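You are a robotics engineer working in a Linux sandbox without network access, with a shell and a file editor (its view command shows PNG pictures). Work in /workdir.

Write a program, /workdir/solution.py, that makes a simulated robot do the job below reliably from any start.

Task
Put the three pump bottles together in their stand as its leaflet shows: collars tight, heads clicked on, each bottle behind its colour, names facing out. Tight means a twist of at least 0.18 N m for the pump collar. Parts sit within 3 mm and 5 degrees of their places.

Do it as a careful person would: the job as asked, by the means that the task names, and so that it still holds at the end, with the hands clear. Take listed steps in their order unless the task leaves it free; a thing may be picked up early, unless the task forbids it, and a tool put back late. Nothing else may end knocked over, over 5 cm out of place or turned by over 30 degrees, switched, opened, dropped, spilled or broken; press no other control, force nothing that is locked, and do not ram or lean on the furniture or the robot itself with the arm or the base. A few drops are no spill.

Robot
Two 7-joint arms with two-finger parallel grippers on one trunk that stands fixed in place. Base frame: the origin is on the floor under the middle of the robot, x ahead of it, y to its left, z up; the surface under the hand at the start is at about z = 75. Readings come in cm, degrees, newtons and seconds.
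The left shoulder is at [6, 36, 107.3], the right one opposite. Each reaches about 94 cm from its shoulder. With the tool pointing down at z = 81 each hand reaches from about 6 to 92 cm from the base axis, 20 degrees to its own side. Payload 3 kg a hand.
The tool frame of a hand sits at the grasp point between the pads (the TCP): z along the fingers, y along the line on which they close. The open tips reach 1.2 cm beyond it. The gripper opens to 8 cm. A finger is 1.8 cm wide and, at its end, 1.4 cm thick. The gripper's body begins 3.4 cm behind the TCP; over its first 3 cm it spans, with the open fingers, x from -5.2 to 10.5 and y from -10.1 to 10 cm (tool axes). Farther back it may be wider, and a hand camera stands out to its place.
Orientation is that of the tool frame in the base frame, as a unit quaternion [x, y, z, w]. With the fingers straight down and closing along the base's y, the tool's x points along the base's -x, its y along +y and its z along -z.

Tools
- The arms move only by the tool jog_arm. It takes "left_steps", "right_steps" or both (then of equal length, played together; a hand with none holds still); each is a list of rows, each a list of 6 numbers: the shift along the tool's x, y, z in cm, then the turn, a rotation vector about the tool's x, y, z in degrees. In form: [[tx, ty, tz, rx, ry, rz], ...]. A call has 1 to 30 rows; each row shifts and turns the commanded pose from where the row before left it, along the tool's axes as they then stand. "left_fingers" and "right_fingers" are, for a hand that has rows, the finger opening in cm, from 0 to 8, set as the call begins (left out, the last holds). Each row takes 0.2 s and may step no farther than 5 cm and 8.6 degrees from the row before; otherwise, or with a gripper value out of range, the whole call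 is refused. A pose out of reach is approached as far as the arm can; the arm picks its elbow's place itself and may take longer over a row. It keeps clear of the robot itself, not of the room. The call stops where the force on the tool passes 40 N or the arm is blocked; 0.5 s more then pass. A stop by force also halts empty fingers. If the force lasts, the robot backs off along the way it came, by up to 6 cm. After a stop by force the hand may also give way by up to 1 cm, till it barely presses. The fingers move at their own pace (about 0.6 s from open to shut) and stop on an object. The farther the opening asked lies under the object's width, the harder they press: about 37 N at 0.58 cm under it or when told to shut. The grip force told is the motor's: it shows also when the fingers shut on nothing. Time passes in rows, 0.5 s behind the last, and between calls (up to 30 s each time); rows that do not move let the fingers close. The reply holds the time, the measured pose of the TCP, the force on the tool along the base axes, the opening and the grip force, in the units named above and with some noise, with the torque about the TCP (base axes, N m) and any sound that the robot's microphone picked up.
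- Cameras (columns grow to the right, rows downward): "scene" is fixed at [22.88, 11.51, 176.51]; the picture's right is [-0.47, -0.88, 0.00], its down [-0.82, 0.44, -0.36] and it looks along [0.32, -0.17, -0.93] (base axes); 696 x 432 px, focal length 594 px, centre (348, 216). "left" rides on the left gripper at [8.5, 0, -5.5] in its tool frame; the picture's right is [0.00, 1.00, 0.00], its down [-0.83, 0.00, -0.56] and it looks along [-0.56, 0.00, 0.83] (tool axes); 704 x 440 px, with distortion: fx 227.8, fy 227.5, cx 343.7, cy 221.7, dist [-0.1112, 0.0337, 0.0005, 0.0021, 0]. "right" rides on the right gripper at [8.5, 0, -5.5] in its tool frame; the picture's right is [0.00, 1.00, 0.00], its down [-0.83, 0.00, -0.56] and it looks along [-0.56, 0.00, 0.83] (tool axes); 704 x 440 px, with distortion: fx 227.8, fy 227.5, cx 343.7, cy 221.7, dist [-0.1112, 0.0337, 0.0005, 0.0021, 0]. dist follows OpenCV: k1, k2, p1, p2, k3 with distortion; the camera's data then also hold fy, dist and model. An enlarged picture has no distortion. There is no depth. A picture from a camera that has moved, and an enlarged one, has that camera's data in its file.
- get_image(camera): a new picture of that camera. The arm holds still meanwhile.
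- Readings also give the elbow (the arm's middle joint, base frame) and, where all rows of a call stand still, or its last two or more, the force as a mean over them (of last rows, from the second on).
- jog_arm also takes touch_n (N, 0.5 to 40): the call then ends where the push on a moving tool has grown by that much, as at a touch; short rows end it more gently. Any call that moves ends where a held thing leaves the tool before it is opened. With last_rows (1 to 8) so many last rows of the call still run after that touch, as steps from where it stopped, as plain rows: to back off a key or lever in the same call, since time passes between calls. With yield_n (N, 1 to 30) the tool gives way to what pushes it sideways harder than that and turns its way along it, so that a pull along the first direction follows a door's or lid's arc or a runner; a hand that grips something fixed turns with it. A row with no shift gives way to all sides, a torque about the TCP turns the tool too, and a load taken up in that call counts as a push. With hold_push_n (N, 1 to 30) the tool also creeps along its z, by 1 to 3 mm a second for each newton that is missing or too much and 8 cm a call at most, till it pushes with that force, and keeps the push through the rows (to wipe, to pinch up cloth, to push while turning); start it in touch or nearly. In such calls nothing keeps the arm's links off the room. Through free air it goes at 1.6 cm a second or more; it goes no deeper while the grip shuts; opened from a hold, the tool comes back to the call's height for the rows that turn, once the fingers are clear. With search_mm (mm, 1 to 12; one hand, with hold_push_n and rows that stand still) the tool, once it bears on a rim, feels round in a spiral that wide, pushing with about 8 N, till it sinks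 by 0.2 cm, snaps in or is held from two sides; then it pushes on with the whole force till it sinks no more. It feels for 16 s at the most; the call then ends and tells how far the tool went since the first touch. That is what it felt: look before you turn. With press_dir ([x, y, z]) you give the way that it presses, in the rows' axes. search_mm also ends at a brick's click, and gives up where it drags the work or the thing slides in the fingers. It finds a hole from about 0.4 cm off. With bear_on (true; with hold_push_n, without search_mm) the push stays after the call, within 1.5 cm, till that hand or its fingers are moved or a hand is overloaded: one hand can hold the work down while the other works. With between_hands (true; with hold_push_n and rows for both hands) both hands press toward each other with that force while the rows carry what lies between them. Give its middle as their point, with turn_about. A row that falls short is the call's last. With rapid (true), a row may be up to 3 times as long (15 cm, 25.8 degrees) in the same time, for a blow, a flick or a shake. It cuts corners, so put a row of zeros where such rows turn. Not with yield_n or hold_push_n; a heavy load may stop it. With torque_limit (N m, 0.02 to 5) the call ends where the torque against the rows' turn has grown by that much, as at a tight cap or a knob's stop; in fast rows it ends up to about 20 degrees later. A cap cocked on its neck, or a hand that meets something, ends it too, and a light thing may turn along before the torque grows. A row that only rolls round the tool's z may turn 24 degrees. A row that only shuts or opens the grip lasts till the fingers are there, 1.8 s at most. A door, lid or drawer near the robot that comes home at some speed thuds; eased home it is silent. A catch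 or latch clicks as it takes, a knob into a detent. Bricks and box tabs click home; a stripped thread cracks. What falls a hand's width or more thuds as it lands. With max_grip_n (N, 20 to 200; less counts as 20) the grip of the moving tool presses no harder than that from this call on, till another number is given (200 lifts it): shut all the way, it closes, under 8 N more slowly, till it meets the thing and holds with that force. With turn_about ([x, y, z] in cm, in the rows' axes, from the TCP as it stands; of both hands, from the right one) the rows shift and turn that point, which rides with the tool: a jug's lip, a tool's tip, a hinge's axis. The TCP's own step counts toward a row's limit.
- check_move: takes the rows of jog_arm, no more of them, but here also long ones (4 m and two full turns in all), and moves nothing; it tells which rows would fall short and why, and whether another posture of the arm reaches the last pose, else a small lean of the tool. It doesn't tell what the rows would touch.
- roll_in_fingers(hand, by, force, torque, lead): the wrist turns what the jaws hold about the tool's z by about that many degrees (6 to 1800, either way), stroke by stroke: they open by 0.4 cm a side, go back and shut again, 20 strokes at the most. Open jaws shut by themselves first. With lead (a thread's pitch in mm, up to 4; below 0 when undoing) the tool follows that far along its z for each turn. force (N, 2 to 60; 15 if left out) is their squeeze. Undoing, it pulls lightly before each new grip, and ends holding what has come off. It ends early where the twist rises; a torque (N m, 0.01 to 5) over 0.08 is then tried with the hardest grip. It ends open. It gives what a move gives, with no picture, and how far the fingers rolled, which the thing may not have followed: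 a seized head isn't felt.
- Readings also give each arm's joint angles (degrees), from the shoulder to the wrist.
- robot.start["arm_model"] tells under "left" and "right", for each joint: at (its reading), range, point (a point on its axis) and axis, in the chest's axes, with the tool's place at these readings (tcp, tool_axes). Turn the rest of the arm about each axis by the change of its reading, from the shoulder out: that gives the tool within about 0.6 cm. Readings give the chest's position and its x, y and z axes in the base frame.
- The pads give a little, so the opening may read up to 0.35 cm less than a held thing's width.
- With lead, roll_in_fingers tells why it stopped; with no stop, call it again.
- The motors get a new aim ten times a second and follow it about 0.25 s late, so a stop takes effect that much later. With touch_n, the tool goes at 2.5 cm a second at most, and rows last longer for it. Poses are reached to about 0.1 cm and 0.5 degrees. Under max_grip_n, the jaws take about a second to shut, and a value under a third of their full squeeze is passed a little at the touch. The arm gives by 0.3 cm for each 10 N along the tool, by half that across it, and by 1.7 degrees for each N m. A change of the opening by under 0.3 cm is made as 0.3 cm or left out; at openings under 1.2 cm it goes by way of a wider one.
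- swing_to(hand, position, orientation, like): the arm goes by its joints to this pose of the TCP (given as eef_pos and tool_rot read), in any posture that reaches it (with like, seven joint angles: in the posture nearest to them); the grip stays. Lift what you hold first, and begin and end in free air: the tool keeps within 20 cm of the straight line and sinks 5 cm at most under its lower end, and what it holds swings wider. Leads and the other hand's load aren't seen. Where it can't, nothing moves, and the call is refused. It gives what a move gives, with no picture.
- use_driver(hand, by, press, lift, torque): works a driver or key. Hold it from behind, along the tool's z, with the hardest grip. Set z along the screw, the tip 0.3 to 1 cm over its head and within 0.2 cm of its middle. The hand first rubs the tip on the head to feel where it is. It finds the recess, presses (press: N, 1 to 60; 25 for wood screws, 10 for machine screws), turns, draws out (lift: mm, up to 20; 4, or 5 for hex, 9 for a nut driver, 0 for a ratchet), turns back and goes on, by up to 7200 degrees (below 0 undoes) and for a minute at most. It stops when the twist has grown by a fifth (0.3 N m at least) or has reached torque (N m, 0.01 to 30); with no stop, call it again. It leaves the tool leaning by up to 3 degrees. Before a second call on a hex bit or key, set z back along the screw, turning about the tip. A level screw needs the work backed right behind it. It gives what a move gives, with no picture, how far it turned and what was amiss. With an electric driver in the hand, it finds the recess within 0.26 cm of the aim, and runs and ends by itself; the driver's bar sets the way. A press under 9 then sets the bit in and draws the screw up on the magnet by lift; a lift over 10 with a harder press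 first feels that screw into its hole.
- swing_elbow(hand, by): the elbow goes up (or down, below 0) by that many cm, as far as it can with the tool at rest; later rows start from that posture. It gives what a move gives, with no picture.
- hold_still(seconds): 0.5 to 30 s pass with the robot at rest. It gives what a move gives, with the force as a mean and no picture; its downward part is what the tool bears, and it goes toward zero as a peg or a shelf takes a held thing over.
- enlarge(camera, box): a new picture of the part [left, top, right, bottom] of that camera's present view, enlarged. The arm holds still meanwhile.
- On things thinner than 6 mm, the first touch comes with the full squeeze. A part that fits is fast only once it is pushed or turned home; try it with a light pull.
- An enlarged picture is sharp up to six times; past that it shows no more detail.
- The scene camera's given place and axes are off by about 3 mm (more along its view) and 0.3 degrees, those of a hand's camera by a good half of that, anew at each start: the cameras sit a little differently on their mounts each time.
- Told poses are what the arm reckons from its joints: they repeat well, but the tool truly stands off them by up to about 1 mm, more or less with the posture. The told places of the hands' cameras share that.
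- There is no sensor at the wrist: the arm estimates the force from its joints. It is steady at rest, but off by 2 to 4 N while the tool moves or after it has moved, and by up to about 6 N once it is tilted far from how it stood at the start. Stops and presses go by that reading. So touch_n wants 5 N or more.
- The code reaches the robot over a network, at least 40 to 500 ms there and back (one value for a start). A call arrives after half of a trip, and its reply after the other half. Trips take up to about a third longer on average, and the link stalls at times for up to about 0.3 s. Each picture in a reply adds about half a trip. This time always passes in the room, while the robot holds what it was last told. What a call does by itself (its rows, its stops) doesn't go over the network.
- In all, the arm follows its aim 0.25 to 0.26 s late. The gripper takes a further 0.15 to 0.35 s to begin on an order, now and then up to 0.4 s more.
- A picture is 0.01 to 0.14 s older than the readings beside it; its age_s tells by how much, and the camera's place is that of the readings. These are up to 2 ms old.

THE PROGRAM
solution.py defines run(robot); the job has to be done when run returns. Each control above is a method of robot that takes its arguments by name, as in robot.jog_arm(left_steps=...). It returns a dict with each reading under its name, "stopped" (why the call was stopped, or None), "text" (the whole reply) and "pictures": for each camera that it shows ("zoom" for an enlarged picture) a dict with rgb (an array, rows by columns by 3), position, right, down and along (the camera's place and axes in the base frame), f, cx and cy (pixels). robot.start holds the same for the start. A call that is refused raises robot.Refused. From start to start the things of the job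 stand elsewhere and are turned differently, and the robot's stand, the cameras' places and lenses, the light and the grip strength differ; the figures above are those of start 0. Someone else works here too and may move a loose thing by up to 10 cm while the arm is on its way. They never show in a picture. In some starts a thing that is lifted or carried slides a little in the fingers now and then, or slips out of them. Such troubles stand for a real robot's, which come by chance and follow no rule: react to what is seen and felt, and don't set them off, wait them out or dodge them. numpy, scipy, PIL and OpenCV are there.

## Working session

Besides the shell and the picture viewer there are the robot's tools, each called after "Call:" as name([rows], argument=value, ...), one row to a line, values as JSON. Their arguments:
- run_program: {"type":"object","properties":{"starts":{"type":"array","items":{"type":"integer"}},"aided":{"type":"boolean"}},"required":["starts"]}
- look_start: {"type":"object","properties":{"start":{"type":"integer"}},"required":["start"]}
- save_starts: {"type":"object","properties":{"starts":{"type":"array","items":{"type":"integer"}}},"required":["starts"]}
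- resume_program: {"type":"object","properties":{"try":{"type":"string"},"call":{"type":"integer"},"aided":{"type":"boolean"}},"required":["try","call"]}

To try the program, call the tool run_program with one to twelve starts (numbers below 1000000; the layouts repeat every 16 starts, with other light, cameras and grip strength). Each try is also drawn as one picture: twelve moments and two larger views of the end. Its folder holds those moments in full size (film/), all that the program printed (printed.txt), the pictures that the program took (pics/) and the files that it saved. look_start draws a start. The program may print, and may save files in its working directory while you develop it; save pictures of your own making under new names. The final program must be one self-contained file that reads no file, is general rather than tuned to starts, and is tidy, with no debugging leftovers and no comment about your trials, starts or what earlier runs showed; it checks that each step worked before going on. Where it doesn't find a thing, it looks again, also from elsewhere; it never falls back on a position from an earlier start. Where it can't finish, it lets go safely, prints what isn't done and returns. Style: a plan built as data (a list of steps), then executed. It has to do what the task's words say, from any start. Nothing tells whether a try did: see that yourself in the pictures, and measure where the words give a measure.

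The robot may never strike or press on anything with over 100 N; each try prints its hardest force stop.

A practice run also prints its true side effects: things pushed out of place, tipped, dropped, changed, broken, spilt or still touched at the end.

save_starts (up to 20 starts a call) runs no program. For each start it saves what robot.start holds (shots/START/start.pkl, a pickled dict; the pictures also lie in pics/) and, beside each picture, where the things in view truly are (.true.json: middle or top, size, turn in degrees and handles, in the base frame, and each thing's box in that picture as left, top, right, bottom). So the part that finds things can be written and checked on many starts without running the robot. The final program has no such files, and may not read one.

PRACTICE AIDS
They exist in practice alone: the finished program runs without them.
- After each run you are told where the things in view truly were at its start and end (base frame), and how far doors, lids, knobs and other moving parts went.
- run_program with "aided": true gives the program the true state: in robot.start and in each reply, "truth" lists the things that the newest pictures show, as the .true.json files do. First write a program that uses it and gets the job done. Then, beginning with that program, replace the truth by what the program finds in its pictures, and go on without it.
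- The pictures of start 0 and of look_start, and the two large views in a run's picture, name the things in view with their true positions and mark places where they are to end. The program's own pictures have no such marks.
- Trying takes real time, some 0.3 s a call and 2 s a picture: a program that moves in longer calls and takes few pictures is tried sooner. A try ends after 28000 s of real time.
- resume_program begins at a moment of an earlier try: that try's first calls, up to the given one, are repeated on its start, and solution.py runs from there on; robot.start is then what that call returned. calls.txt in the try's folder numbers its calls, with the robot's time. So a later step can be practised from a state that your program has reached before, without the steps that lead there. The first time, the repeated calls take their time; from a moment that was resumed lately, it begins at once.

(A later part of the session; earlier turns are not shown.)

```bash
cd /workdir && cat src/10_geometry.py src/20_models.py src/30_vision.py
```

```text
import copy
import math
from contextlib import suppress
from dataclasses import dataclass
from functools import cached_property, lru_cache
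from itertools import islice, product

import cv2
import numpy as np
from scipy.ndimage import map_coordinates
from scipy.spatial import ConvexHull
from scipy.spatial.transform import Rotation

X, Y, Z = np.eye(3)


# ---------------------------------------------------------------- poses

def unit(v):
    v = np.asarray(v, float)
    return v / np.maximum(np.linalg.norm(v, axis=-1, keepdims=True), 1e-12)


def turn(axis, degrees):
    return Rotation.from_rotvec(math.radians(degrees) * unit(axis)).as_matrix()


def wrap(degrees, period=360.0):
    return (degrees + period / 2) % period - period / 2


def angle_between(a, b):
    return math.degrees(math.acos(np.clip(unit(a) @ unit(b), -1, 1)))


class Pose:
    """A place p and an orientation R; poses chain with @."""

    def __init__(self, p=(0, 0, 0), R=None):
        self.p = np.array(p, float)
        self.R = np.eye(3) if R is None else np.array(R, float)

    def __matmul__(self, other):
        return Pose(self.p + self.R @ other.p, self.R @ other.R)

    def __call__(self, points):
        return np.asarray(points, float) @ self.R.T + self.p

    def inverse(self):
        return Pose(-self.R.T @ self.p, self.R.T)

    def shifted(self, by):
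        return Pose(self.p + by, self.R)

    def turned(self, axis, degrees, about=None):
        about = self.p if about is None else about
        Q = turn(axis, degrees)
        return Pose(about + Q @ (self.p - about), Q @ self.R)

    def toward(self, other, share):
        swing = Rotation.from_matrix(self.R.T @ other.R).as_rotvec()
        return Pose(self.p + share * (other.p - self.p), self.R @ Rotation.from_rotvec(share * swing).as_matrix())

    def gap(self, other):
        """Distance in cm and angle in degrees to another pose."""
        cosine = (np.trace(self.R.T @ other.R) - 1) / 2
        return float(np.linalg.norm(other.p - self.p)), math.degrees(math.acos(np.clip(cosine, -1, 1)))

    @property
    def yaw(self):
        return math.degrees(math.atan2(self.R[1, 0] - self.R[0, 1], self.R[0, 0] + self.R[1, 1]))

    @property
    def lean(self):
        return angle_between(self.R[:, 2], Z)


def raised(pose, by):
    return pose.shifted(by * Z)


def at_level(pose, level):
    return raised(pose, level - pose.p[2])


def margin(points, by):
    return np.vstack([points + by * way for way in (X, -X, Y, -Y, Z, -Z)])


# ---------------------------------------------------------------- shapes

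def ring(a, b, r, z, x=0.0, y=0.0):
    """A level rectangle of half sizes a, b with corners rounded by r."""
    steps = 1 if r == 0 else 10
    points = []
    for quarter, (sx, sy) in enumerate(((1, 1), (-1, 1), (-1, -1), (1, -1))):
        for t in (quarter + np.linspace(0, 1, steps + 1)[:steps + (r > 0)]) * math.pi / 2:
            points.append((x + sx * (a - r) + r * math.cos(t), y + sy * (b - r) + r * math.sin(t), z))
    points = np.array(points)
    return points[np.linalg.norm(points - np.roll(points, 1, 0), axis=1) > 1e-6]


def disc(r, z):
    return ring(r, r, r, z)


def along(corners, spacing):
    """Evenly spaced points on an open polyline, with their directions."""
    lengths = np.linalg.norm(np.diff(corners, axis=0), axis=1)
    ends = np.cumsum(lengths)
    count = max(1, round(ends[-1] / spacing))
    s = (np.arange(count) + 0.5) * ends[-1] / count
    i = np.searchsorted(ends, s)
    directions = (corners[i + 1] - corners[i]) / lengths[i, None]
    return corners[i + 1] - directions * (ends[i] - s)[:, None], directions


class Solid:
    """The convex hull of some rings; those named in `creases` show as edges even inside the outline."""

    def __init__(self, *rings, creases=None):
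        self.rings = rings
        self.creases = range(len(rings)) if creases is None else creases
        self.points = np.vstack(rings)
        self.ring_of = np.concatenate([np.full(len(r), k) for k, r in enumerate(rings)])
        self.planes = np.unique(ConvexHull(self.points).equations.round(6), axis=0)

    def outside(self, points):
        """About how far each point lies outside (below zero: inside)."""
        return (points @ self.planes[:, :3].T + self.planes[:, 3]).max(axis=1)

    def crossing(self, points, directions, grow):
        """Where rays enter and leave the solid, grown by a skin."""
        height = points @ self.planes[:, :3].T + self.planes[:, 3] - grow
        rate = directions @ self.planes[:, :3].T
        t = -height / np.where(np.abs(rate) < 1e-9, 1e-9, rate)
        entering = rate <= -1e-9
        return np.maximum(np.where(entering, t, 0).max(axis=1), 0), np.where(entering, np.inf, t).min(axis=1)


def box(x0, x1, y0, y1, z0, z1, r=0.0, creases=None):
    middle = ((x0 + x1) / 2, (y0 + y1) / 2)
    return Solid(*(ring((x1 - x0) / 2, (y1 - y0) / 2, r, z, *middle) for z in (z0, z1)), creases=creases)


def lathe(*profile, creases=None):
    return Solid(*(disc(r, z) for r, z in profile), creases=creases)


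class Shape:
    """Convex solids less convex holes, with printed lines (marks) on them."""

    def __init__(self, solids, holes=(), marks=()):
        self.solids, self.holes, self.marks = list(solids), list(holes), list(marks)
        self.points = np.vstack([s.points for s in self.solids] + self.marks)
        self.low, self.high = self.points.min(axis=0), self.points.max(axis=0)
        self.middle = (self.low + self.high) / 2
        self.radius = float(np.linalg.norm(self.points - self.middle, axis=1).max())

    def hides(self, points, eye):
        """Which points the shape hides from an eye (all in the shape's frame)."""
        directions = unit(eye - points)
        hidden = np.zeros(len(points), bool)
        if not np.any(np.linalg.norm(np.cross(self.middle - points, directions), axis=1) < self.radius):
            return hidden
        holes = [h.crossing(points, directions, 0.03) for h in self.holes]
        for solid in self.solids:
            enter, leave = solid.crossing(points, directions, -0.012)
            blocked = leave > enter + 0.01
            for hole_enter, hole_leave in holes:
                blocked &= ~((hole_enter <= enter + 1e-6) & (hole_leave >= leave))
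            hidden |= blocked
        return hidden

    def outside(self, points):
        distance = np.min([s.outside(points) for s in self.solids], axis=0)
        for walls in self.hole_walls:
            distance = np.maximum(distance, -(points @ walls[:, :3].T + walls[:, 3]).max(axis=1))
        return distance

    @cached_property
    def hole_walls(self):
        """For each hole, its planes without that of its mouth."""
        faces = np.vstack([solid.planes for solid in self.solids])
        return [hole.planes[np.abs(hole.planes[:, None] - faces).max(axis=2).min(axis=1) > 1e-3] for hole in self.holes]

    @cached_property
    def skin(self):
        """Points spread over the sides, for clearance tests."""
        spacing, layers = 0.5 + self.radius / 25, []
        for solid in self.solids:
            for a, b in zip(solid.rings, solid.rings[1:]):
                count = math.ceil(np.linalg.norm(a - b, axis=1).max() / spacing)
                for share in np.linspace(0, 1, count + 1):
                    between = a + share * (b - a)
                    layers.append(along(np.vstack([between, between[:1]]), spacing)[0])
                    if len(a) == 4:
                        layers.append(between)
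        return np.vstack(layers)

    @cached_property
    def filled(self):
        return Shape(self.solids)

    def nearest(self, points, enough):
        points = points[np.all((points > self.low - enough) & (points < self.high + enough), axis=1)]
        return min(self.outside(points).min(), enough) if len(points) else enough


class Obstacles:
    """Bodies, each a (shape, pose) pair, to keep clear of."""

    def __init__(self, bodies):
        self.bodies = [(shape, pose.inverse(), pose(shape.skin)) for shape, pose in bodies]
        self.low, self.high = (np.array([end(skin, axis=0) for _, _, skin in self.bodies]) for end in (np.min, np.max))

    def clearance(self, bodies, enough):
        """About the least distance to some other bodies, if it is less than enough."""
        for shape, pose in bodies:
            skin, back = pose(shape.skin), pose.inverse()
            apart = np.maximum(self.low - skin.max(axis=0), skin.min(axis=0) - self.high).max(axis=1)
            for k in np.flatnonzero(apart < enough):
                other, other_back, other_skin = self.bodies[k]
                enough = other.nearest(other_back(skin), shape.nearest(back(other_skin), enough))
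                if enough < 0:
                    return enough
        return enough


# ---------------------------------------------------------------- what the things look like (cm)

def pillar(r, x, y, z0, z1, creases=()):
    return Solid(ring(r, r, r, z0, x, y), ring(r, r, r, z1, x, y), creases=creases)


def upright_face(x, half_width, z0, z1):
    return np.array([[x, half_width, z1], [x, -half_width, z1], [x, -half_width, z0], [x, half_width, z0]])


PITCH = 7.5
TABLE_LEVEL = 75.0
BOARD_THICKNESS = 1.2

# The kit's board has its origin in the middle of its top, x away from the robot.
SLAB = Shape([box(-16, 16, -40, 40, -BOARD_THICKNESS, 0, creases=[1])])
RACKS = [box(9.3, 11.7, -33.55, -16.45, 0, 5), box(-6.3, -3.7, 16.2, 33.8, 0, 1.1, creases=[1])]
BOARD = Shape(SLAB.solids + RACKS, [pillar(0.72, -5, 25 + k * PITCH, 0, 1.1, creases=[1]) for k in (-1, 0, 1)])
FIXTURES = [Shape([solid]) for solid in RACKS + [box(-13.4, -12.25, 18, 32, 0, 0.8), box(-11.75, -10.6, 18, 32, 0, 0.8)]
            + [pillar(0.35, x, y + k * PITCH, 0, 0.9) for x, y in ((1.5, 25), (-7, -25)) for k in (-1, 0, 1)]]
TABLE = Shape([box(-21, 21, -65, 65, -6, -BOARD_THICKNESS)])
# The space in which parts are looked for.
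AIR = Shape([box(-20.5, 21, -60, 60, -BOARD_THICKNESS, 0), box(0, 16, -40, 40, 0, 19)])
# The leaflet, and room for whatever else stands behind the board.
BACKDROP = Shape([Solid(upright_face(17, 21.5, -2, -1) + 4.3 * Y, upright_face(32, 21.5, -2, 25.5) + 4.3 * Y),
                  box(20, 60, -65, 26, -2, 6), box(29, 60, -65, 26, -2, 20)])

# The stand has its origin under the middle pocket, x to its back.
STAND = Shape([box(-8.94, 3.55, -11.48, 11.48, 0, 2.34, r=0.76), box(-3.29, 3.53, -11.45, 11.45, 2.33, 3.5, creases=[1])],
              [box(-2.72, 2.72, k * PITCH - 2.72, k * PITCH + 2.72, 0.8, 3.5, creases=[1]) for k in (-1, 0, 1)]
              + [box(-6.76, -3.79, -9.67, 9.67, 1.6, 2.34, creases=[1]), box(-8.0, -7.52, -10.13, 10.13, 1.6, 2.34, creases=[1])])

# Parts have their origin in the middle of their foot, and their front toward -x.
BOTTLE = Shape([Solid(ring(2.4, 2.4, 1.1, 0), ring(2.6, 2.6, 1.2, 0.3), ring(2.6, 2.6, 1.2, 9.9), ring(2.1, 2.1, 0.95, 10.7), creases=[3]),
                lathe((1.36, 10.7), (1.36, 12.15), (1.25, 12.4), creases=[2])], [lathe((1.1, 0.8), (1.1, 12.4), creases=[1])])
CHAMBER = Shape([lathe((0.3, 0), (0.3, 7.3), creases=[]), lathe((0.3, 7.3), (0.975, 8.25), (0.975, 12.6), creases=[2]),
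                 lathe((1.31, 11.4), (1.31, 11.6), creases=[1])], [lathe((0.82, 8.4), (0.82, 12.6), creases=[1])])
SPRING = Shape([lathe((0.62, 0), (0.62, 3.0), creases=[])])
PISTON = Shape([lathe((0.69, 0), (0.69, 1.1), creases=[1]), lathe((0.4, 1.1), (0.4, 4.05), (0.28, 4.2), creases=[])])
COLLAR = Shape([lathe((1.76, 0), (1.76, 1.75)), lathe((1.32, 1.75), (1.32, 2.65), (1.18, 2.8), creases=[1])],
               [lathe((0.47, 2.4), (0.47, 2.8), creases=[1]), lathe((1.42, 0), (1.42, 1.4), creases=[0])])
HEAD = Shape([lathe((0.875, 0), (0.875, 1.1), creases=[]), lathe((1.3, 1.1), (1.3, 1.95), (1.15, 2.1), creases=[0, 2]),
              Solid(upright_face(-1.1, 0.5, 1.15, 2.0), upright_face(-4.0, 0.35, 1.2, 1.75), creases=[1])])
TRAY = Shape([box(-1.4, 1.4, -9.5, 9.5, 0, 1.7, r=0.45, creases=[1])], [box(-1.28, 1.28, -9.38, 9.38, 0.2, 1.7, creases=[])])
STRIP = Shape([box(-0.2, 0.2, -10, 10, 0, 2.8)])


# The hand, in its tool frame.
@lru_cache(maxsize=None)
def fingers_at(opening):
    solids = []
    for side in (1, -1):
        def section(half_width, thickness, z):
            return ring(half_width, thickness / 2, 0, z, 0, side * (opening + thickness) / 2)
        solids += [Solid(section(0.9, 1.55, -0.6), section(0.9, 1.45, 1.25)),
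                   Solid(section(0.95, 1.7, -0.6), section(1.05, 2.65, -2.3), section(1.05, 2.65, -3.4))]
    return Shape(solids)


PALM = Shape([Solid(ring(1.9, 10.2, 0, -3.4), ring(2.7, 10.3, 0, -7), ring(2.7, 10.3, 0, -10.5)),
              box(-5.4, -2, -4.5, 4.5, -8, -4.2), box(-4.6, 4.6, -10, 10, -16, -10.5)])
CAMERA_HOUSING = Shape([box(6.5, 10.6, -1.6, 1.6, -8.5, -4.85), box(2.5, 9, -2, 2, -11, -7.5)])
# Around the flange's axis, x pointing to the forearm.
WRIST = Shape([box(-6, 16, -8, 8, -27, -15, r=5)])


def finger_lines(opening):
    """The sharp lines of its own hand that a hand camera sees."""
    lines = [np.array([[1.92, -2, -3.5], [1.92, 2, -3.5]])]
    for side in (1, -1):
        lines += [np.array([[0.89, side * (opening / 2 + 0.95), z] for z in (-0.5, 0.9)]),
                  np.array([[0.89, side * (opening / 2 + y), 1.02] for y in (0.15, 1.3)])]
    return Shape([], marks=lines)


# ---------------------------------------------------------------- pictures and model fitting

# An enlarged picture draws things a little smaller than its stated focal length says.
FOCAL_SCALE = 0.994


def camera_of(picture):
    u, _, v = np.linalg.svd(np.column_stack([picture[k] for k in ("right", "down", "along")]))
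    return Pose(picture["position"], u @ v)


class View:
    """An undistorted picture with its camera's pose; `screens` are the bodies that block the sight."""

    def __init__(self, picture, camera, screens=()):
        self.rgb = np.asarray(picture["rgb"], np.float32)
        self.camera = camera
        self.f = FOCAL_SCALE * picture["f"]
        self.centre = np.array([picture["cx"], picture["cy"]], float) - 0.5
        self.size = np.array(self.rgb.shape[1::-1])
        self.screens = list(screens)
        self._smooth, self._tensor = {}, {}

    def behind(self, bodies):
        view = copy.copy(self)
        view.screens = self.screens + list(bodies)
        return view

    def project(self, points):
        local = (np.asarray(points, float) - self.camera.p) @ self.camera.R
        return local[..., :2] / np.maximum(local[..., 2:], 0.5) * self.f + self.centre

    def scale(self, point):
        """Pixels per cm at a point."""
        return self.f / max((point - self.camera.p) @ self.camera.R[:, 2], 1.0)

    def shows(self, points, border=3):
        pixels = self.project(points)
        seen = np.all((pixels >= border) & (pixels <= self.size - 1 - border), axis=-1)
        seen &= (points - self.camera.p) @ self.camera.R[:, 2] > 1
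        for shape, pose in self.screens:
            back = pose.inverse()
            seen &= ~shape.hides(back(points), back(self.camera.p))
        return seen

    def smooth(self, blur):
        if blur not in self._smooth:
            self._smooth[blur] = cv2.GaussianBlur(self.rgb, (0, 0), blur)
        return self._smooth[blur]

    def colours(self, pixels, blur=1.0):
        image, where = self.smooth(blur), np.moveaxis(np.asarray(pixels)[..., ::-1], -1, 0)
        return np.stack([map_coordinates(image[..., c], where, order=1, mode="nearest") for c in range(3)], axis=-1)

    def tensor(self, blur):
        """Per pixel, the three terms that give the squared relative contrast in any direction."""
        if blur not in self._tensor:
            image = self.smooth(blur)
            level = (image.mean(axis=2, keepdims=True) + 25) * 8 / math.hypot(blur, 1)
            gx, gy = (cv2.Sobel(image, cv2.CV_32F, *d) / level for d in ((1, 0), (0, 1)))
            self._tensor[blur] = np.stack([(gx * gx).mean(2), (gx * gy).mean(2), (gy * gy).mean(2)], axis=-1)
        return self._tensor[blur]

    def mask(self, bodies):
        mask = np.zeros(self.size[::-1], np.uint8)
        for points in (pose(solid.points) for shape, pose in bodies for solid in shape.solids):
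            points = points[(points - self.camera.p) @ self.camera.R[:, 2] > 0.5]
            if len(points) > 2:
                cv2.fillConvexPoly(mask, cv2.convexHull((self.project(points) * 16).round().astype(np.int32)), 1, shift=4)
        return mask

    @cached_property
    def tints(self):
        """Per pixel: lightness, blueness and greenness."""
        red, green, blue = np.moveaxis(np.log(self.smooth(1.0) + 4), -1, 0)
        return np.dstack([(red + green + blue) / 3, blue - red, green - (red + blue) / 2])

    def sample(self, image, points):
        """The values of an image at the pixels of points; NaN outside the picture."""
        columns, rows = np.moveaxis(self.project(points).round().astype(int), -1, 0)
        inside = (columns >= 0) & (columns < self.size[0]) & (rows >= 0) & (rows < self.size[1])
        values = image[rows * inside, columns * inside]
        values[~inside] = np.nan
        return values


@dataclass
class Edges:
    """Sample points on the edges of a shape that a view should show."""
    local: np.ndarray
    pixels: np.ndarray
    normals: np.ndarray
    outline: np.ndarray


def edges_of(shape, pose, view, spacing=6.0):
    spacing = max(spacing / view.scale(pose(shape.middle)), shape.radius / 90)
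    lines = list(shape.marks)
    for solid in shape.solids + shape.holes:
        lines += [np.vstack([solid.rings[k], solid.rings[k][:1]]) for k in solid.creases]
    for solid in shape.solids:
        hull = cv2.convexHull(view.project(pose(solid.points)).astype(np.float32), returnPoints=False)[:, 0]
        chain = []
        for a, b in zip(hull, np.roll(hull, -1)):
            if solid.ring_of[a] != solid.ring_of[b] or solid.ring_of[a] not in solid.creases:
                chain += [b] if chain else [a, b]
            elif chain:
                lines.append(solid.points[chain])
                chain = []
        if chain:
            lines.append(solid.points[chain])
    local, directions = (np.vstack(part) for part in zip(*(along(line, spacing) for line in lines)))
    keep = view.shows(pose(local)) & ~shape.hides(local, pose.inverse()(view.camera.p))
    local, directions = local[keep], directions[keep]
    pixels = view.project(pose(local))
    tangents = unit(view.project(pose(local + 0.01 * directions)) - pixels)
    normals = tangents[:, ::-1] * (1, -1)
    mask = view.mask([(shape, pose)])
    ahead, behind = (mask[tuple((pixels + s * normals).round().astype(int).clip(0, view.size - 1).T[::-1])] for s in (2.5, -2.5))
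    normals[ahead > behind] *= -1
    return Edges(local, pixels, normals, ahead != behind)


def contrast(view, pixels, normals, blur):
    """How clearly, from 0 to 1, the picture has an edge of the given direction at each pixel."""
    columns, rows = (np.clip(pixels[..., k].round().astype(int), 0, view.size[k] - 1) for k in (0, 1))
    xx, xy, yy = np.moveaxis(view.tensor(blur)[rows, columns], -1, 0)
    nx, ny = normals[..., 0], normals[..., 1]
    across = np.maximum(xx * nx * nx + 2 * xy * nx * ny + yy * ny * ny, 0)
    strength = np.maximum(np.sqrt(across) - 1.5 * np.sqrt(np.maximum(xx + yy - across, 0)), 0)
    return strength / (strength + 0.04)


def edge_scores(shape, pose, shifts, views, blur):
    """The edge support of a pose after each of many small shifts."""
    total, weight = np.zeros(len(shifts)), 1e-6
    for view in views:
        edges = edges_of(shape, pose, view, spacing=3.0 * blur)
        every = len(edges.local) // 200 + 1
        weights = np.where(edges.outline[::every], 1.0, 0.6)
        pixels = view.project(pose(edges.local[::every]) + shifts[:, None])
        total += contrast(view, pixels, edges.normals[::every], blur) @ weights
        weight += weights.sum()
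    return total / weight


def find_edges(view, edges, reach):
    """Along each normal, the offset in pixels of the most likely edge, and its clarity."""
    blur = 1.0 if reach < 7 else 2.0
    steps = np.arange(-math.ceil(reach) - 2, math.ceil(reach) + 3.0)
    tangents = edges.normals[:, ::-1] * (1, -1)
    line = edges.pixels[:, None] + steps[:, None] * edges.normals[:, None]
    profile = np.mean([view.colours(line + s * tangents[:, None], blur) for s in (-1.5, 0, 1.5)], axis=0)
    slope = np.sqrt(((profile[:, 2:] - profile[:, :-2]) ** 2).mean(axis=2)) / 2
    left, middle, right = slope[:, :-2], slope[:, 1:-1], slope[:, 2:]
    peaks = np.where((middle >= left) & (middle > right), middle, 0)
    best = (peaks * np.exp(-(steps[2:-2] / reach) ** 2)).argmax(axis=1)
    a, b, c, peak = (part[np.arange(len(best)), best] for part in (left, middle, right, peaks))
    offsets = steps[2:-2][best] + np.clip(0.5 * (a - c) / np.minimum(a - 2 * b + c, -1e-6), -0.5, 0.5)
    strength = np.maximum(peak * math.hypot(blur, 1) - 0.8, 0) / (profile.mean(axis=(1, 2)) + 25)
    return offsets, strength / (strength + 0.04)


def twisted(pose, twist, frame):
    """The pose shifted (cm) and turned (degrees) along the axes of a frame, about its origin."""
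    return frame @ Pose(twist[:3], Rotation.from_rotvec(np.radians(twist[3:])).as_matrix()) @ frame.inverse() @ pose


def edge_slopes(view, points, normals, frame):
    """Pixels that edge points move along their normals for each cm and degree of a twist."""
    local = (points - view.camera.p) @ view.camera.R
    depth = local[:, 2:]
    pull = np.hstack([normals, -(normals * local[:, :2]).sum(axis=1, keepdims=True) / depth]) * view.f / depth
    pull = pull @ view.camera.R.T
    return np.hstack([pull @ frame.R, np.radians(np.cross(points - frame.p, pull)) @ frame.R])


def refine(shape, pose, views, spread, frame=None, reaches=(8, 5, 3, 2.5, 2.5)):
    """Fit a pose to the edges in views; `spread` tells how far it may be off in the six ways of `frame`.

    A seventh unknown lets the whole outline swell a little, so that this isn't taken for a change of distance.
    """
    frame = frame or Pose(pose(shape.middle), pose.R)
    stiffness = np.diag(1 / np.maximum([*spread, 0.015], 1e-4) ** 2)
    start, twist = pose, np.zeros(7)
    for reach in reaches:
        slopes, offsets, clarity = [], [], []
        for view in views:
            edges = edges_of(shape, pose, view)
            if len(edges.local):
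                offset, clear = find_edges(view, edges, reach)
                swell = edges.outline * view.scale(pose(shape.middle))
                slopes.append(np.column_stack([edge_slopes(view, pose(edges.local), edges.normals, frame), swell]))
                offsets.append(offset - swell * twist[6])
                clarity.append(clear)
        if not slopes:
            break
        slopes, offsets, clarity = np.vstack(slopes), np.concatenate(offsets), np.concatenate(clarity)
        step = np.zeros(7)
        for _ in range(4):
            weights = 0.2 * clarity / (1 + ((offsets - slopes @ step) / (0.35 * reach)) ** 2)
            weighted = slopes.T * weights
            step = np.linalg.solve(weighted @ slopes + stiffness, weighted @ offsets - stiffness @ twist)
        twist += step
        pose = twisted(start, twist[:6], frame)
    return pose


def support(shape, pose, views):
    """The share of a shape's edges (of its outline, mostly) that the views bear out."""
    total, weight = 0.0, 1e-6
    for view in views:
        edges = edges_of(shape, pose, view)
        if len(edges.local):
            slack = max(1.0, 0.03 * view.scale(pose(shape.middle)))
            clear = np.max([contrast(view, edges.pixels + s * slack * edges.normals, edges.normals, 1.0)
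                            for s in (-1, -0.5, 0, 0.5, 1)], axis=0)
            weights = np.where(edges.outline, 1.0, 0.4)
            total += np.clip(clear / 0.5, 0, 1) @ weights
            weight += weights.sum()
    return total / weight


def locate(shape, poses, views, reach, spread, tries=1, axes=np.eye(3)):
    """Fit a shape near one of some poses, each of which may be off by `reach` cm along the three axes."""
    scale = max(view.scale(poses[0](shape.middle)) for view in views)
    blur = float(np.clip(round(max(reach) * scale / 12), 1, 4))
    step = max(1.3 * blur / scale, max(reach) / 15)
    shifts = step * np.array(list(product(*(range(-round(r / step), round(r / step) + 1) for r in reach)))) @ axes.T
    scores = np.array([edge_scores(shape, pose, shifts, views, blur) for pose in poses])
    scores *= 1 - 0.1 * np.linalg.norm(shifts, axis=1) / max(reach)
    fits = []
    for _ in range(tries):
        which, shift = np.unravel_index(scores.argmax(), scores.shape)
        fits.append(refine(shape, poses[which].shifted(shifts[shift]), views, spread, reaches=(3 + 3 * blur, 3 + blur, 3, 2.5)))
        scores[which, np.linalg.norm(shifts - shifts[shift], axis=1) < 0.22] = 0
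    return max(fits, key=lambda pose: support(shape, pose, views)) if tries > 1 else fits[0]
```

```bash
cd /workdir && cat src/40_kinds.py src/50_search.py src/65_plan.py
```

```text
# ---------------------------------------------------------------- the kinds of parts

# Lightness, blueness and greenness against the board's wood: means, then spreads.
PAINTS = {"board": ((0.0, 0.0, 0.0), (0.35, 0.08, 0.022)),
          "shade": ((-0.6, 0.03, 0.0), (0.3, 0.13, 0.035)),
          "table": ((-0.4, -0.4, 0.08), (0.4, 0.2, 0.06)),
          "holder": ((-0.1, 0.0, -0.08), (0.35, 0.12, 0.03)),
          "dark": ((-0.9, 0.45, -0.08), (0.4, 0.2, 0.05)),
          "steel": ((-0.72, 0.57, -0.11), (0.3, 0.15, 0.03)),
          "grey": ((-0.1, 0.45, -0.07), (0.35, 0.13, 0.03)),
          "white": ((0.7, 0.42, -0.06), (0.35, 0.13, 0.03)),
          "amber": ((-0.5, -1.35, 0.56), (0.35, 0.45, 0.2)),
          "cream": ((0.05, -0.08, 0.085), (0.35, 0.11, 0.028)),
          "blue": ((-0.8, 0.65, -0.29), (0.4, 0.3, 0.09)),
          "teal": ((-0.4, 1.0, 0.28), (0.4, 0.3, 0.12))}

DOWN = np.diag([-1.0, 1.0, -1.0])


def hand_at(place, yaw=0.0, tilt=0.0):
    """A tool pose: fingers down and camera toward the robot, then tilted (camera up) and turned."""
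    return Pose(place, turn(Z, yaw) @ DOWN @ turn(Y, tilt))


@dataclass(frozen=True, eq=False)
class Grip:
    """A tool pose in a part's frame. Grips that cost 3 or more serve only to stand a fallen part up."""
    tool: Pose
    width: float
    cost: float

    def fits(self, opening):
        return max(self.width - 0.45, 0.07) < opening < self.width + 0.3


def grips_across(width, level, spins=(0,), tilts=(0,), cost=0.0):
    """Grips across a part's axis that bring the lowest corner of the fingers down to a level."""
    grips = []
    for spin, tilt in product(spins, tilts):
        lean = math.radians(tilt)
        corner = 0.65 * abs(math.cos(lean)) + 0.9 * abs(math.sin(lean))
        for back in (0.0, 0.3, 0.6) if tilt else (0.0,):
            pads = hand_at((0, 0, level + corner), spin, tilt) @ Pose((0, 0, -0.6))
            aside = turn(Z, spin) @ X * math.copysign(back, tilt)
            grips.append(Grip(pads.shifted(aside), width, cost + abs(tilt) / 30 + back))
    return grips


def grips_on_wall(width, x, z, tilts, palm):
    """Grips on a long wall near its ends, with the hand leaning out so that its body begins at y = `palm`."""
    return [Grip(hand_at((x, end * (palm - turn(X, tilt)[1] @ (0, -1.9, -3.4)), z), 90 * end, tilt), width, abs(tilt - tilts[0]) / 10)
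            for end in (1, -1) for tilt in tilts]


@dataclass(frozen=True, eq=False)
class Kind:
    """`period` is the turn about its axis after which it is the same; `rests` are the ways it can lie, best first."""
    name: str
    shape: Shape
    paints: tuple
    period: float
    rests: tuple
    grips: tuple = ()
    stands: bool = True     # whether it can stand upright by itself

    @property
    def round(self):
        return self.period < 30

    def likenesses(self, pose):
        return [pose @ Pose(R=turn(Z, spin)) for spin in np.arange(0, 360, self.period)]


def tipped(axis, *angles):
    return tuple(turn(axis, angle) for angle in angles)


SLANTS = (0, 15, -15, 30, -30, 45, -45, 55, -55)
ALL_ROUND = tuple(range(-165, 181, 15))
BOTTLE_GRIPS = (*grips_across(2.72, 11.05, range(0, 90, 15), SLANTS[:5]), *grips_across(5.2, 7.5, tilts=SLANTS, cost=3))

STAND_KIND = Kind("stand", STAND, ("grey", "white"), 360, tipped(Y, 0))
AMBER, CREAM, BLUE = (Kind(f"{paint} bottle", BOTTLE, (paint,), 90, tipped(Y, 0, 90), BOTTLE_GRIPS)
                      for paint in ("amber", "cream", "blue"))
CHAMBER_KIND = Kind("chamber", CHAMBER, ("white", "grey"), 15, tipped(Y, 0, 85, 30, 60),
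                    (*grips_across(1.95, 11.75, tilts=SLANTS), *grips_across(1.95, 9.2, tilts=ALL_ROUND, cost=3)), stands=False)
SPRING_KIND = Kind("spring", SPRING, ("dark", "steel", "grey"), 15, tipped(Y, 0, 90, 30, 60), grips_across(1.24, 1.75, tilts=SLANTS))
PISTON_KIND = Kind("piston", PISTON, ("teal",), 15, tipped(Y, 0, 95, 30, 60, 180),
                   (*grips_across(0.8, 2.5, tilts=SLANTS), *grips_across(1.38, 0.1, tilts=ALL_ROUND, cost=3)))
COLLAR_KIND = Kind("collar", COLLAR, ("dark", "steel", "grey"), 15, tipped(Y, 0, 90, 180),
                   (*grips_across(3.5, 1.1), *grips_across(3.5, 0.3, tilts=ALL_ROUND, cost=3),
                    *grips_across(2.64, 1.85, tilts=SLANTS, cost=3.5)))
HEAD_KIND = Kind("head", HEAD, ("dark", "steel", "grey"), 360, tipped(Y, 0, -20, 180) + tipped(X, 90, -90),
                 (*grips_across(2.6, 0.85, (0, 180)), *grips_across(2.6, 0.85, (30, -30, 150, -150), cost=0.5),
                  *grips_across(2.6, 0.6, tilts=ALL_ROUND, cost=3)))
TRAY_KIND = Kind("drip tray", TRAY, ("white", "grey"), 180, tipped(Y, 0, 25, 90),
                 (*grips_on_wall(0.2, -1.33, 2.48, (55, 52, 57), 10.42), Grip(hand_at((0, 0, 1.7), 90), 2.8, 3),
                  *(Grip(grip.tool.shifted(9.44 * Y), 0.2, grip.cost) for grip in grips_across(0.2, 0.7, (0, 180), SLANTS[:5], cost=3.5))))
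STRIP_KIND = Kind("name strip", STRIP, ("white", "grey"), 360, tipped(Y, 0, 90),
                  grips_on_wall(0.4, 0, 3.5, (50, 45, 55), 10.7))
KIT = (STAND_KIND, AMBER, BLUE, CREAM, TRAY_KIND, STRIP_KIND,
       *3 * [CHAMBER_KIND], *3 * [PISTON_KIND], *3 * [COLLAR_KIND], *3 * [HEAD_KIND], *3 * [SPRING_KIND])


# ---------------------------------------------------------------- finding things

def grid(xs, ys, z=0.0):
    return np.stack(np.broadcast_arrays(xs[:, None], ys[None, :], z), axis=-1).astype(float)


def find_board(views):
    """The pose of the pale board on the darker table, and how well the pictures bear it out."""
    rim, ways = along(ring(16, 40, 0, 0), 3.0)
    inward = np.cross(Z, ways)
    places = grid(np.arange(30.0, 85), np.arange(-30.0, 30), TABLE_LEVEL + BOARD_THICKNESS).reshape(-1, 1, 3)
    paleness = {view: np.where(view.mask(view.screens), np.nan, cv2.GaussianBlur(view.tints @ (0.5, 1, 0), (0, 0), 2)) for view in views}
    guesses = []
    for R in tipped(Z, *range(-12, 13, 2)):
        steps = [view.sample(pale, places + (rim + inward) @ R.T) - view.sample(pale, places + (rim - inward) @ R.T)
                 for view, pale in paleness.items()]
        scores = np.nansum(np.tanh(np.array(steps) / 0.2), axis=(0, 2))
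        guesses += [(scores[k], Pose(places[k, 0], R)) for k in np.argsort(-scores)[:12]]
    fits = [refine(BOARD, pose, views, (1, 1, 0.5, 0, 0, 2), reaches=(10, 8, 5, 3, 2.5))
            for _, pose in sorted(guesses, key=lambda guess: -guess[0])[:8]]
    return max(((pose, support(BOARD, pose, views)) for pose in fits), key=lambda fit: fit[1])


def floor_under(points, bodies):
    """The highest level of the bodies at each point's place."""
    levels = np.full(len(points), -np.inf)
    for shape, pose in bodies:
        local = pose.inverse()(points)
        over = np.flatnonzero(np.all((local[:, :2] > shape.low[:2]) & (local[:, :2] < shape.high[:2]), axis=1))
        for z in np.unique([solid.points[:, 2].max() for solid in shape.solids] + [hole.points[:, 2].min() for hole in shape.holes]):
            local[:, 2] = z - 0.01
            inside = over[shape.outside(local[over]) < 0]
            levels[inside] = np.maximum(levels[inside], pose.p[2] + z)
    return levels


def resting(shape, R):
    """The shape's pose when it stands so on level zero, with its middle over the origin."""
    return Pose(-(R @ shape.middle) * (1, 1, 0) - (shape.points @ R.T)[:, 2].min() * Z, R)


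class Search:
    """Finds things in a set of pictures: first where their colour fills space, then by their edges."""
    CELL = 0.3

    def __init__(self, views, board):
        self.board, self.views, self.shares = board, [], {}
        wood = board(grid(np.arange(-15.0, 15), np.arange(-39.0, 39)).reshape(-1, 3))
        means, spreads = np.float32(list(PAINTS.values())).transpose(1, 0, 2)
        for view in views:
            tints = view.sample(view.tints, wood[view.shows(wood)])
            if len(tints) > 50:
                tints = tints[np.abs(tints[:, 1] - np.percentile(tints[:, 1], 35)) < 0.15]
                off = (view.tints[::2, ::2, None] - np.median(tints, axis=0) - means) / spreads
                odds = (1 + (off ** 2).sum(axis=-1) / 6) ** -4.5 / spreads.prod(axis=1)
                self.shares[view] = odds / odds.sum(axis=-1, keepdims=True)
                self.views.append(view)
        self.cells = board(grid(np.arange(-21, 21, self.CELL), np.arange(-62, 62, self.CELL)))

    def painted(self, kind, stand, known):
        """For each view, how likely each pixel is of a kind's colours; NaN where that says nothing."""
        maps = {}
        for view in self.views:
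            share, ungrey = (cv2.warpAffine(self.shares[view] @ np.float32([paint in paints for paint in PAINTS]), 2.0 * np.eye(2, 3),
                                            tuple(map(int, view.size)), borderMode=cv2.BORDER_REPLICATE)
                             for paints in (kind.paints, set(kind.paints) - {"grey"}))
            blind = cv2.dilate(view.mask(view.screens + known), np.ones((3, 3))) | 1 - view.mask([(AIR, self.board)])
            maps[view] = np.where(blind, np.float32("nan"), np.where(cv2.dilate(view.mask(stand), np.ones((3, 3))), ungrey, share))
        return maps

    @staticmethod
    def fullness(maps, points):
        """How surely the colour fills each point, by all the views that show it."""
        votes = np.log(0.1 + 0.9 * np.array([view.sample(share, points) for view, share in maps.items()]))
        return np.exp((np.nansum(votes, axis=0) - 0.5) / (np.isfinite(votes).sum(axis=0) + 0.25))

    def sections(self, shape, pose):
        """Three levels through a shape, each with a pattern that rewards its inside and punishes its border."""
        span = self.CELL * np.arange(-(cells := math.ceil((shape.radius + 1) / self.CELL)), cells + 1)
        levels = np.linspace(0, pose(shape.points)[:, 2].max(), 14)[1:-1]
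        outside = np.array([shape.filled.outside(pose.inverse()(grid(span, span, z)).reshape(-1, 3)) for z in levels])
        outside = outside.reshape(len(levels), len(span), len(span))
        volume = np.cumsum((outside < 0.05).sum(axis=(1, 2)))
        for k in np.searchsorted(volume, volume[-1] * np.array([0.12, 0.5, 0.88])):
            inside, border = outside[k] < 0.05, (outside[k] > 0.3) & (outside[k] < 1.0)
            yield levels[k], np.float32(inside / inside.sum() - 0.8 * border / border.sum())

    def guesses(self, kind, maps, floor, count):
        """The likeliest poses of a kind for each way that it can lie, as (score, pose)."""
        found = []
        for R in kind.rests:
            rest = resting(kind.shape, R)
            layers = [(np.float32(self.fullness(maps, floor + level * Z)), pattern) for level, pattern in self.sections(kind.shape, rest)]
            middle = (len(layers[0][1]) - 1) / 2
            yaws = np.arange(0, kind.period if R[2, 2] > 0.99 else 360, 5 if kind.shape.radius > 8 else 15)
            scores = np.array([sum(cv2.filter2D(full, -1, cv2.warpAffine(pattern, cv2.getRotationMatrix2D((middle, middle), float(yaw), 1), pattern.shape))
                                   for full, pattern in layers) / 3 for yaw in yaws])
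            best = scores.max(axis=0)
            for _ in range(count):
                i, j = np.unravel_index(best.argmax(), best.shape)
                found.append((best[i, j], Pose(floor[i, j], self.board.R @ turn(Z, yaws[scores[:, i, j].argmax()])) @ rest))
                best[np.linalg.norm((floor - floor[i, j])[..., :2], axis=-1) < 0.5 + kind.shape.radius / 2] = -1
        return sorted(found, key=lambda guess: -guess[0])

    def best_views(self, shape, pose, known):
        points = pose(shape.skin[::len(shape.skin) // 30 + 1])
        views = [view.behind(known) for view in self.views]
        return sorted(views, key=lambda view: -view.shows(points).mean() * view.scale(pose(shape.middle)))[:4]

    def rating(self, kind, pose, maps, known):
        """From 0 to 1, how well the colours and the edges bear out a thing of a kind at a pose."""
        inside, around = [], []
        for view, share in maps.items():
            mask = view.mask([(kind.shape, pose)])
            inside.append(share[mask > 0])
            around.append(share[cv2.dilate(mask, np.ones((11, 11))) > cv2.dilate(mask, np.ones((3, 3)))])
        inside, around = (np.nansum(part) / (np.isfinite(part).sum() + 20) for part in map(np.concatenate, (inside, around)))
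        return max(inside - around, 0) * support(kind.shape, pose, self.best_views(kind.shape, pose, known))

    def confirm(self, kind, pose, stand, known):
        """Fit a thing anew where it is believed to be, as (rating, pose)."""
        return self.polish(kind, pose, self.painted(kind, stand, known), known, 0.5)

    def polish(self, kind, pose, maps, known, reach):
        """Fit a thing near a pose, as (rating, pose). One that is not upright has to be clearer, and to have room."""
        views, spin = self.best_views(kind.shape, pose, known), 0 if kind.round else 10
        spread = (0.5, 0.5, 0.12, 1, 1, spin) if pose.lean < 5 else (0.4, 0.4, 0.4, 8, 8, spin)
        pose = locate(kind.shape, [pose], views, (reach, reach, 0), spread)
        rating = self.rating(kind, pose, maps, known)
        if pose.lean > 5:
            solid = [(shape, self.board) for shape in (*FIXTURES, SLAB, TABLE)] + known
            rating *= 0.8 if Obstacles(solid).clearance([(kind.shape, raised(pose, 0.35))], 0.1) >= 0 else 0.4
        return rating, pose

    def find(self, kind, count, stand, known, refuted=()):
        """Up to `count` separate things of a kind, on the table, board or stand, as (rating, pose).

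        Poses that a closer look has refuted come last.
        """
        maps, floor = self.painted(kind, stand, known), self.cells.copy()
        levels = floor_under(floor.reshape(-1, 3), [(SLAB, self.board)] + stand)
        floor[..., 2] = levels.reshape(floor.shape[:2]).clip(self.board.p[2] - BOARD_THICKNESS)
        guesses, rated, found = self.guesses(kind, maps, floor, 12), [], []

        def worth(guess):
            rating, pose = guess
            return rating * 0.5 ** sum(np.linalg.norm(pose.p - other.p) < 0.8 and angle_between(pose.R[:, 2], other.R[:, 2]) < 15 for other in refuted)

        for first in range(0, len(guesses), batch := 6 + 3 * count):
            poses = [pose for score, pose in guesses[first:first + batch] if score > 0.3 * guesses[0][0]]
            poses += [pose.turned(Z, 180, pose(kind.shape.middle)) for pose in poses if kind.period == 360 or pose.lean > 70]
            rated, found = rated + [self.polish(kind, pose, maps, known, min(0.3 * kind.shape.radius, 1.8)) for pose in poses], []
            for rating, pose in sorted(rated, key=worth, reverse=True):
                if all(np.linalg.norm((pose(kind.shape.middle) - other(kind.shape.middle))[:2]) > min(kind.shape.radius, 2) for _, other in found):
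                    found.append((rating, pose))
            if sum(worth(guess) > 0.38 for guess in found) >= count:
                break
        trace("found", kind.name, [(round(q, 2), p.p.round(1).tolist(), round(p.lean)) for q, p in found[:count + 1]])
        return found[:count]


# ---------------------------------------------------------------- the plan

@dataclass(frozen=True, eq=False)
class Step:
    """One part and its seat in the stand's frame. All heights are of the part's foot over that seat."""
    kind: Kind
    seat: tuple
    rim: float              # where it meets what it goes into
    hosts: tuple = ()       # what guides it, in turn; the stand if nothing else
    stop: float = 0.0       # where plain lowering ends
    fall: float = 0.0       # from where it may drop home, if the fingers can't follow
    tight: bool = False     # whether it has to be pressed in
    finish: str = None      # what makes it fast

    def __str__(self):
        slot = {PITCH: " (left)", 0: " (middle)", -PITCH: " (right)"}[self.seat[1]] if self.hosts else ""
        return f"{self.finish or 'put in'} the {self.kind.name}{slot}"


SLOTS = ((AMBER, PITCH), (CREAM, 0), (BLUE, -PITCH))

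# In the order of the leaflet.
PLAN = [
    *(Step(bottle, (0, y, 0.8), rim=2.7) for bottle, y in SLOTS),
    *(Step(CHAMBER_KIND, (0, y, 1.8), rim=11.4, hosts=(bottle,)) for bottle, y in SLOTS),
    *(Step(SPRING_KIND, (0, y, 10.2), rim=4.2, hosts=(CHAMBER_KIND,), fall=3.6) for _, y in SLOTS),
    *(Step(PISTON_KIND, (0, y, 13.2), rim=1.2, hosts=(CHAMBER_KIND,), tight=True) for _, y in SLOTS),
    *(Step(COLLAR_KIND, (0, y, 12.0), rim=5.4, hosts=(PISTON_KIND, bottle), stop=0.6, finish="tighten") for bottle, y in SLOTS),
    *(Step(HEAD_KIND, (0, y, 16.35), rim=1.05, hosts=(PISTON_KIND, COLLAR_KIND), stop=1.0, finish="click on") for _, y in SLOTS),
    Step(TRAY_KIND, (-5.28, 0, 1.6), rim=0.75),
    Step(STRIP_KIND, (-7.76, 0, 1.6), rim=0.75, fall=0.3),
]


# ---------------------------------------------------------------- what is known of the table

@dataclass(eq=False)
class Thing:
    kind: Kind
    pose: Pose = None       # None while it is in a hand or lost

    @property
    def body(self):
        return self.kind.shape, self.pose

    @property
    def middle(self):
        return self.pose(self.kind.shape.middle)

    @property
    def points(self):
        return self.pose(self.kind.shape.points)

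    @property
    def top(self):
        return self.pose(self.kind.shape.high[2] * Z)


def tidied(kind, pose):
    """The same pose, upright if it nearly is; a round thing is spun so that its y is level."""
    if pose.lean < 5:
        R = turn(Z, 0 if kind.round else pose.yaw)
    elif kind.round and pose.lean < 175:
        level = unit(np.cross(Z, pose.R[:, 2]))
        R = np.column_stack([np.cross(level, pose.R[:, 2]), level, pose.R[:, 2]])
    else:
        R = DOWN if kind.round else pose.R
    return Pose(pose(kind.shape.middle) - R @ kind.shape.middle, R)


class Bench:
    def __init__(self):
        self.board = None
        self.things = [Thing(kind) for kind in KIT]
        self.stand = self.things[0]
        self.placed = {}
        self.refuted = {kind: [] for kind in KIT}

    def loose(self, kind=None):
        return [thing for thing in self.things[1:] if thing not in self.placed.values() and kind in (None, thing.kind)]

    def bodies(self, but=()):
        return [thing.body for thing in self.things if thing.pose and thing not in but]

    def fixtures(self):
        return [(shape, self.board) for shape in FIXTURES]

    def furniture(self):
        return self.fixtures() + [(shape, self.board) for shape in (SLAB, TABLE, BACKDROP)]

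    def hosts(self, step):
        slot = {thing.kind: thing for other, thing in self.placed.items() if other.seat[:2] == step.seat[:2]}
        return [slot[kind] for kind in step.hosts] or [self.stand]

    def seat(self, step, host=None):
        """Where a step's part belongs: by the stand, or under the top of a host as that really stands."""
        seat = self.stand.pose @ Pose(step.seat)
        if host in (None, self.stand):
            return seat
        own = next(other for other, thing in self.placed.items() if thing is host)
        return Pose(host.top + (step.seat[2] - own.seat[2] - host.kind.shape.high[2]) * Z, seat.R)

    def level(self, thing):
        """The level of a thing's foot, if it is in its seat or stands on something flat; else None."""
        for step, other in self.placed.items():
            if other is thing:
                return self.board.p[2] + step.seat[2]
        floors = [(SLAB, self.board), (TABLE, self.board)] + ([] if thing is self.stand else [self.stand.body])
        level = floor_under(thing.pose.p[None], floors)[0]
        return level if thing.pose.lean < 10 and abs(thing.pose.p[2] - level) < 0.7 else None

    def move(self, thing, pose):
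        """Note a thing's new pose; the stand takes along what is in it."""
        if thing is self.stand and thing.pose:
            for part in self.placed.values():
                part.pose = pose @ thing.pose.inverse() @ part.pose
        thing.pose = pose

    def lose(self, thing):
        """Note that a thing is not where it was believed to be."""
        self.refuted[thing.kind].append(thing.pose)
        thing.pose = None
        self.placed = {step: other for step, other in self.placed.items() if other is not thing}

    def update(self, views, clear):
        """Check in wide pictures that the loose things are where they were, and search for those that are not.

        A find has to be rated `clear` at least.
        """
        self.board = refine(BOARD, self.board, views, (0.3, 0.3, 0.3, 0, 0, 0.5), reaches=(4, 3, 2.5))
        search = Search(views, self.board)
        rating, pose = search.confirm(STAND_KIND, self.stand.pose, [], self.bodies([self.stand])) if self.stand.pose else (0, None)
        if rating < 0.35:
            (rating, pose), = search.find(STAND_KIND, 1, [], [])
        if rating < 0.25:
            return
        self.move(self.stand, tidied(STAND_KIND, pose))
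        for thing in self.loose():
            if thing.pose:
                rating, pose = search.confirm(thing.kind, thing.pose, [self.stand.body], self.bodies([self.stand, thing]))
                thing.pose = tidied(thing.kind, pose) if rating > 0.3 else None
        for kind in dict.fromkeys(KIT[1:]):
            lost = [thing for thing in self.loose(kind) if not thing.pose]
            found = search.find(kind, len(lost), [self.stand.body], self.bodies([self.stand]), self.refuted[kind]) if lost else []
            for thing, (rating, pose) in zip(lost, found):
                thing.pose = tidied(kind, pose) if rating > clear else None
```

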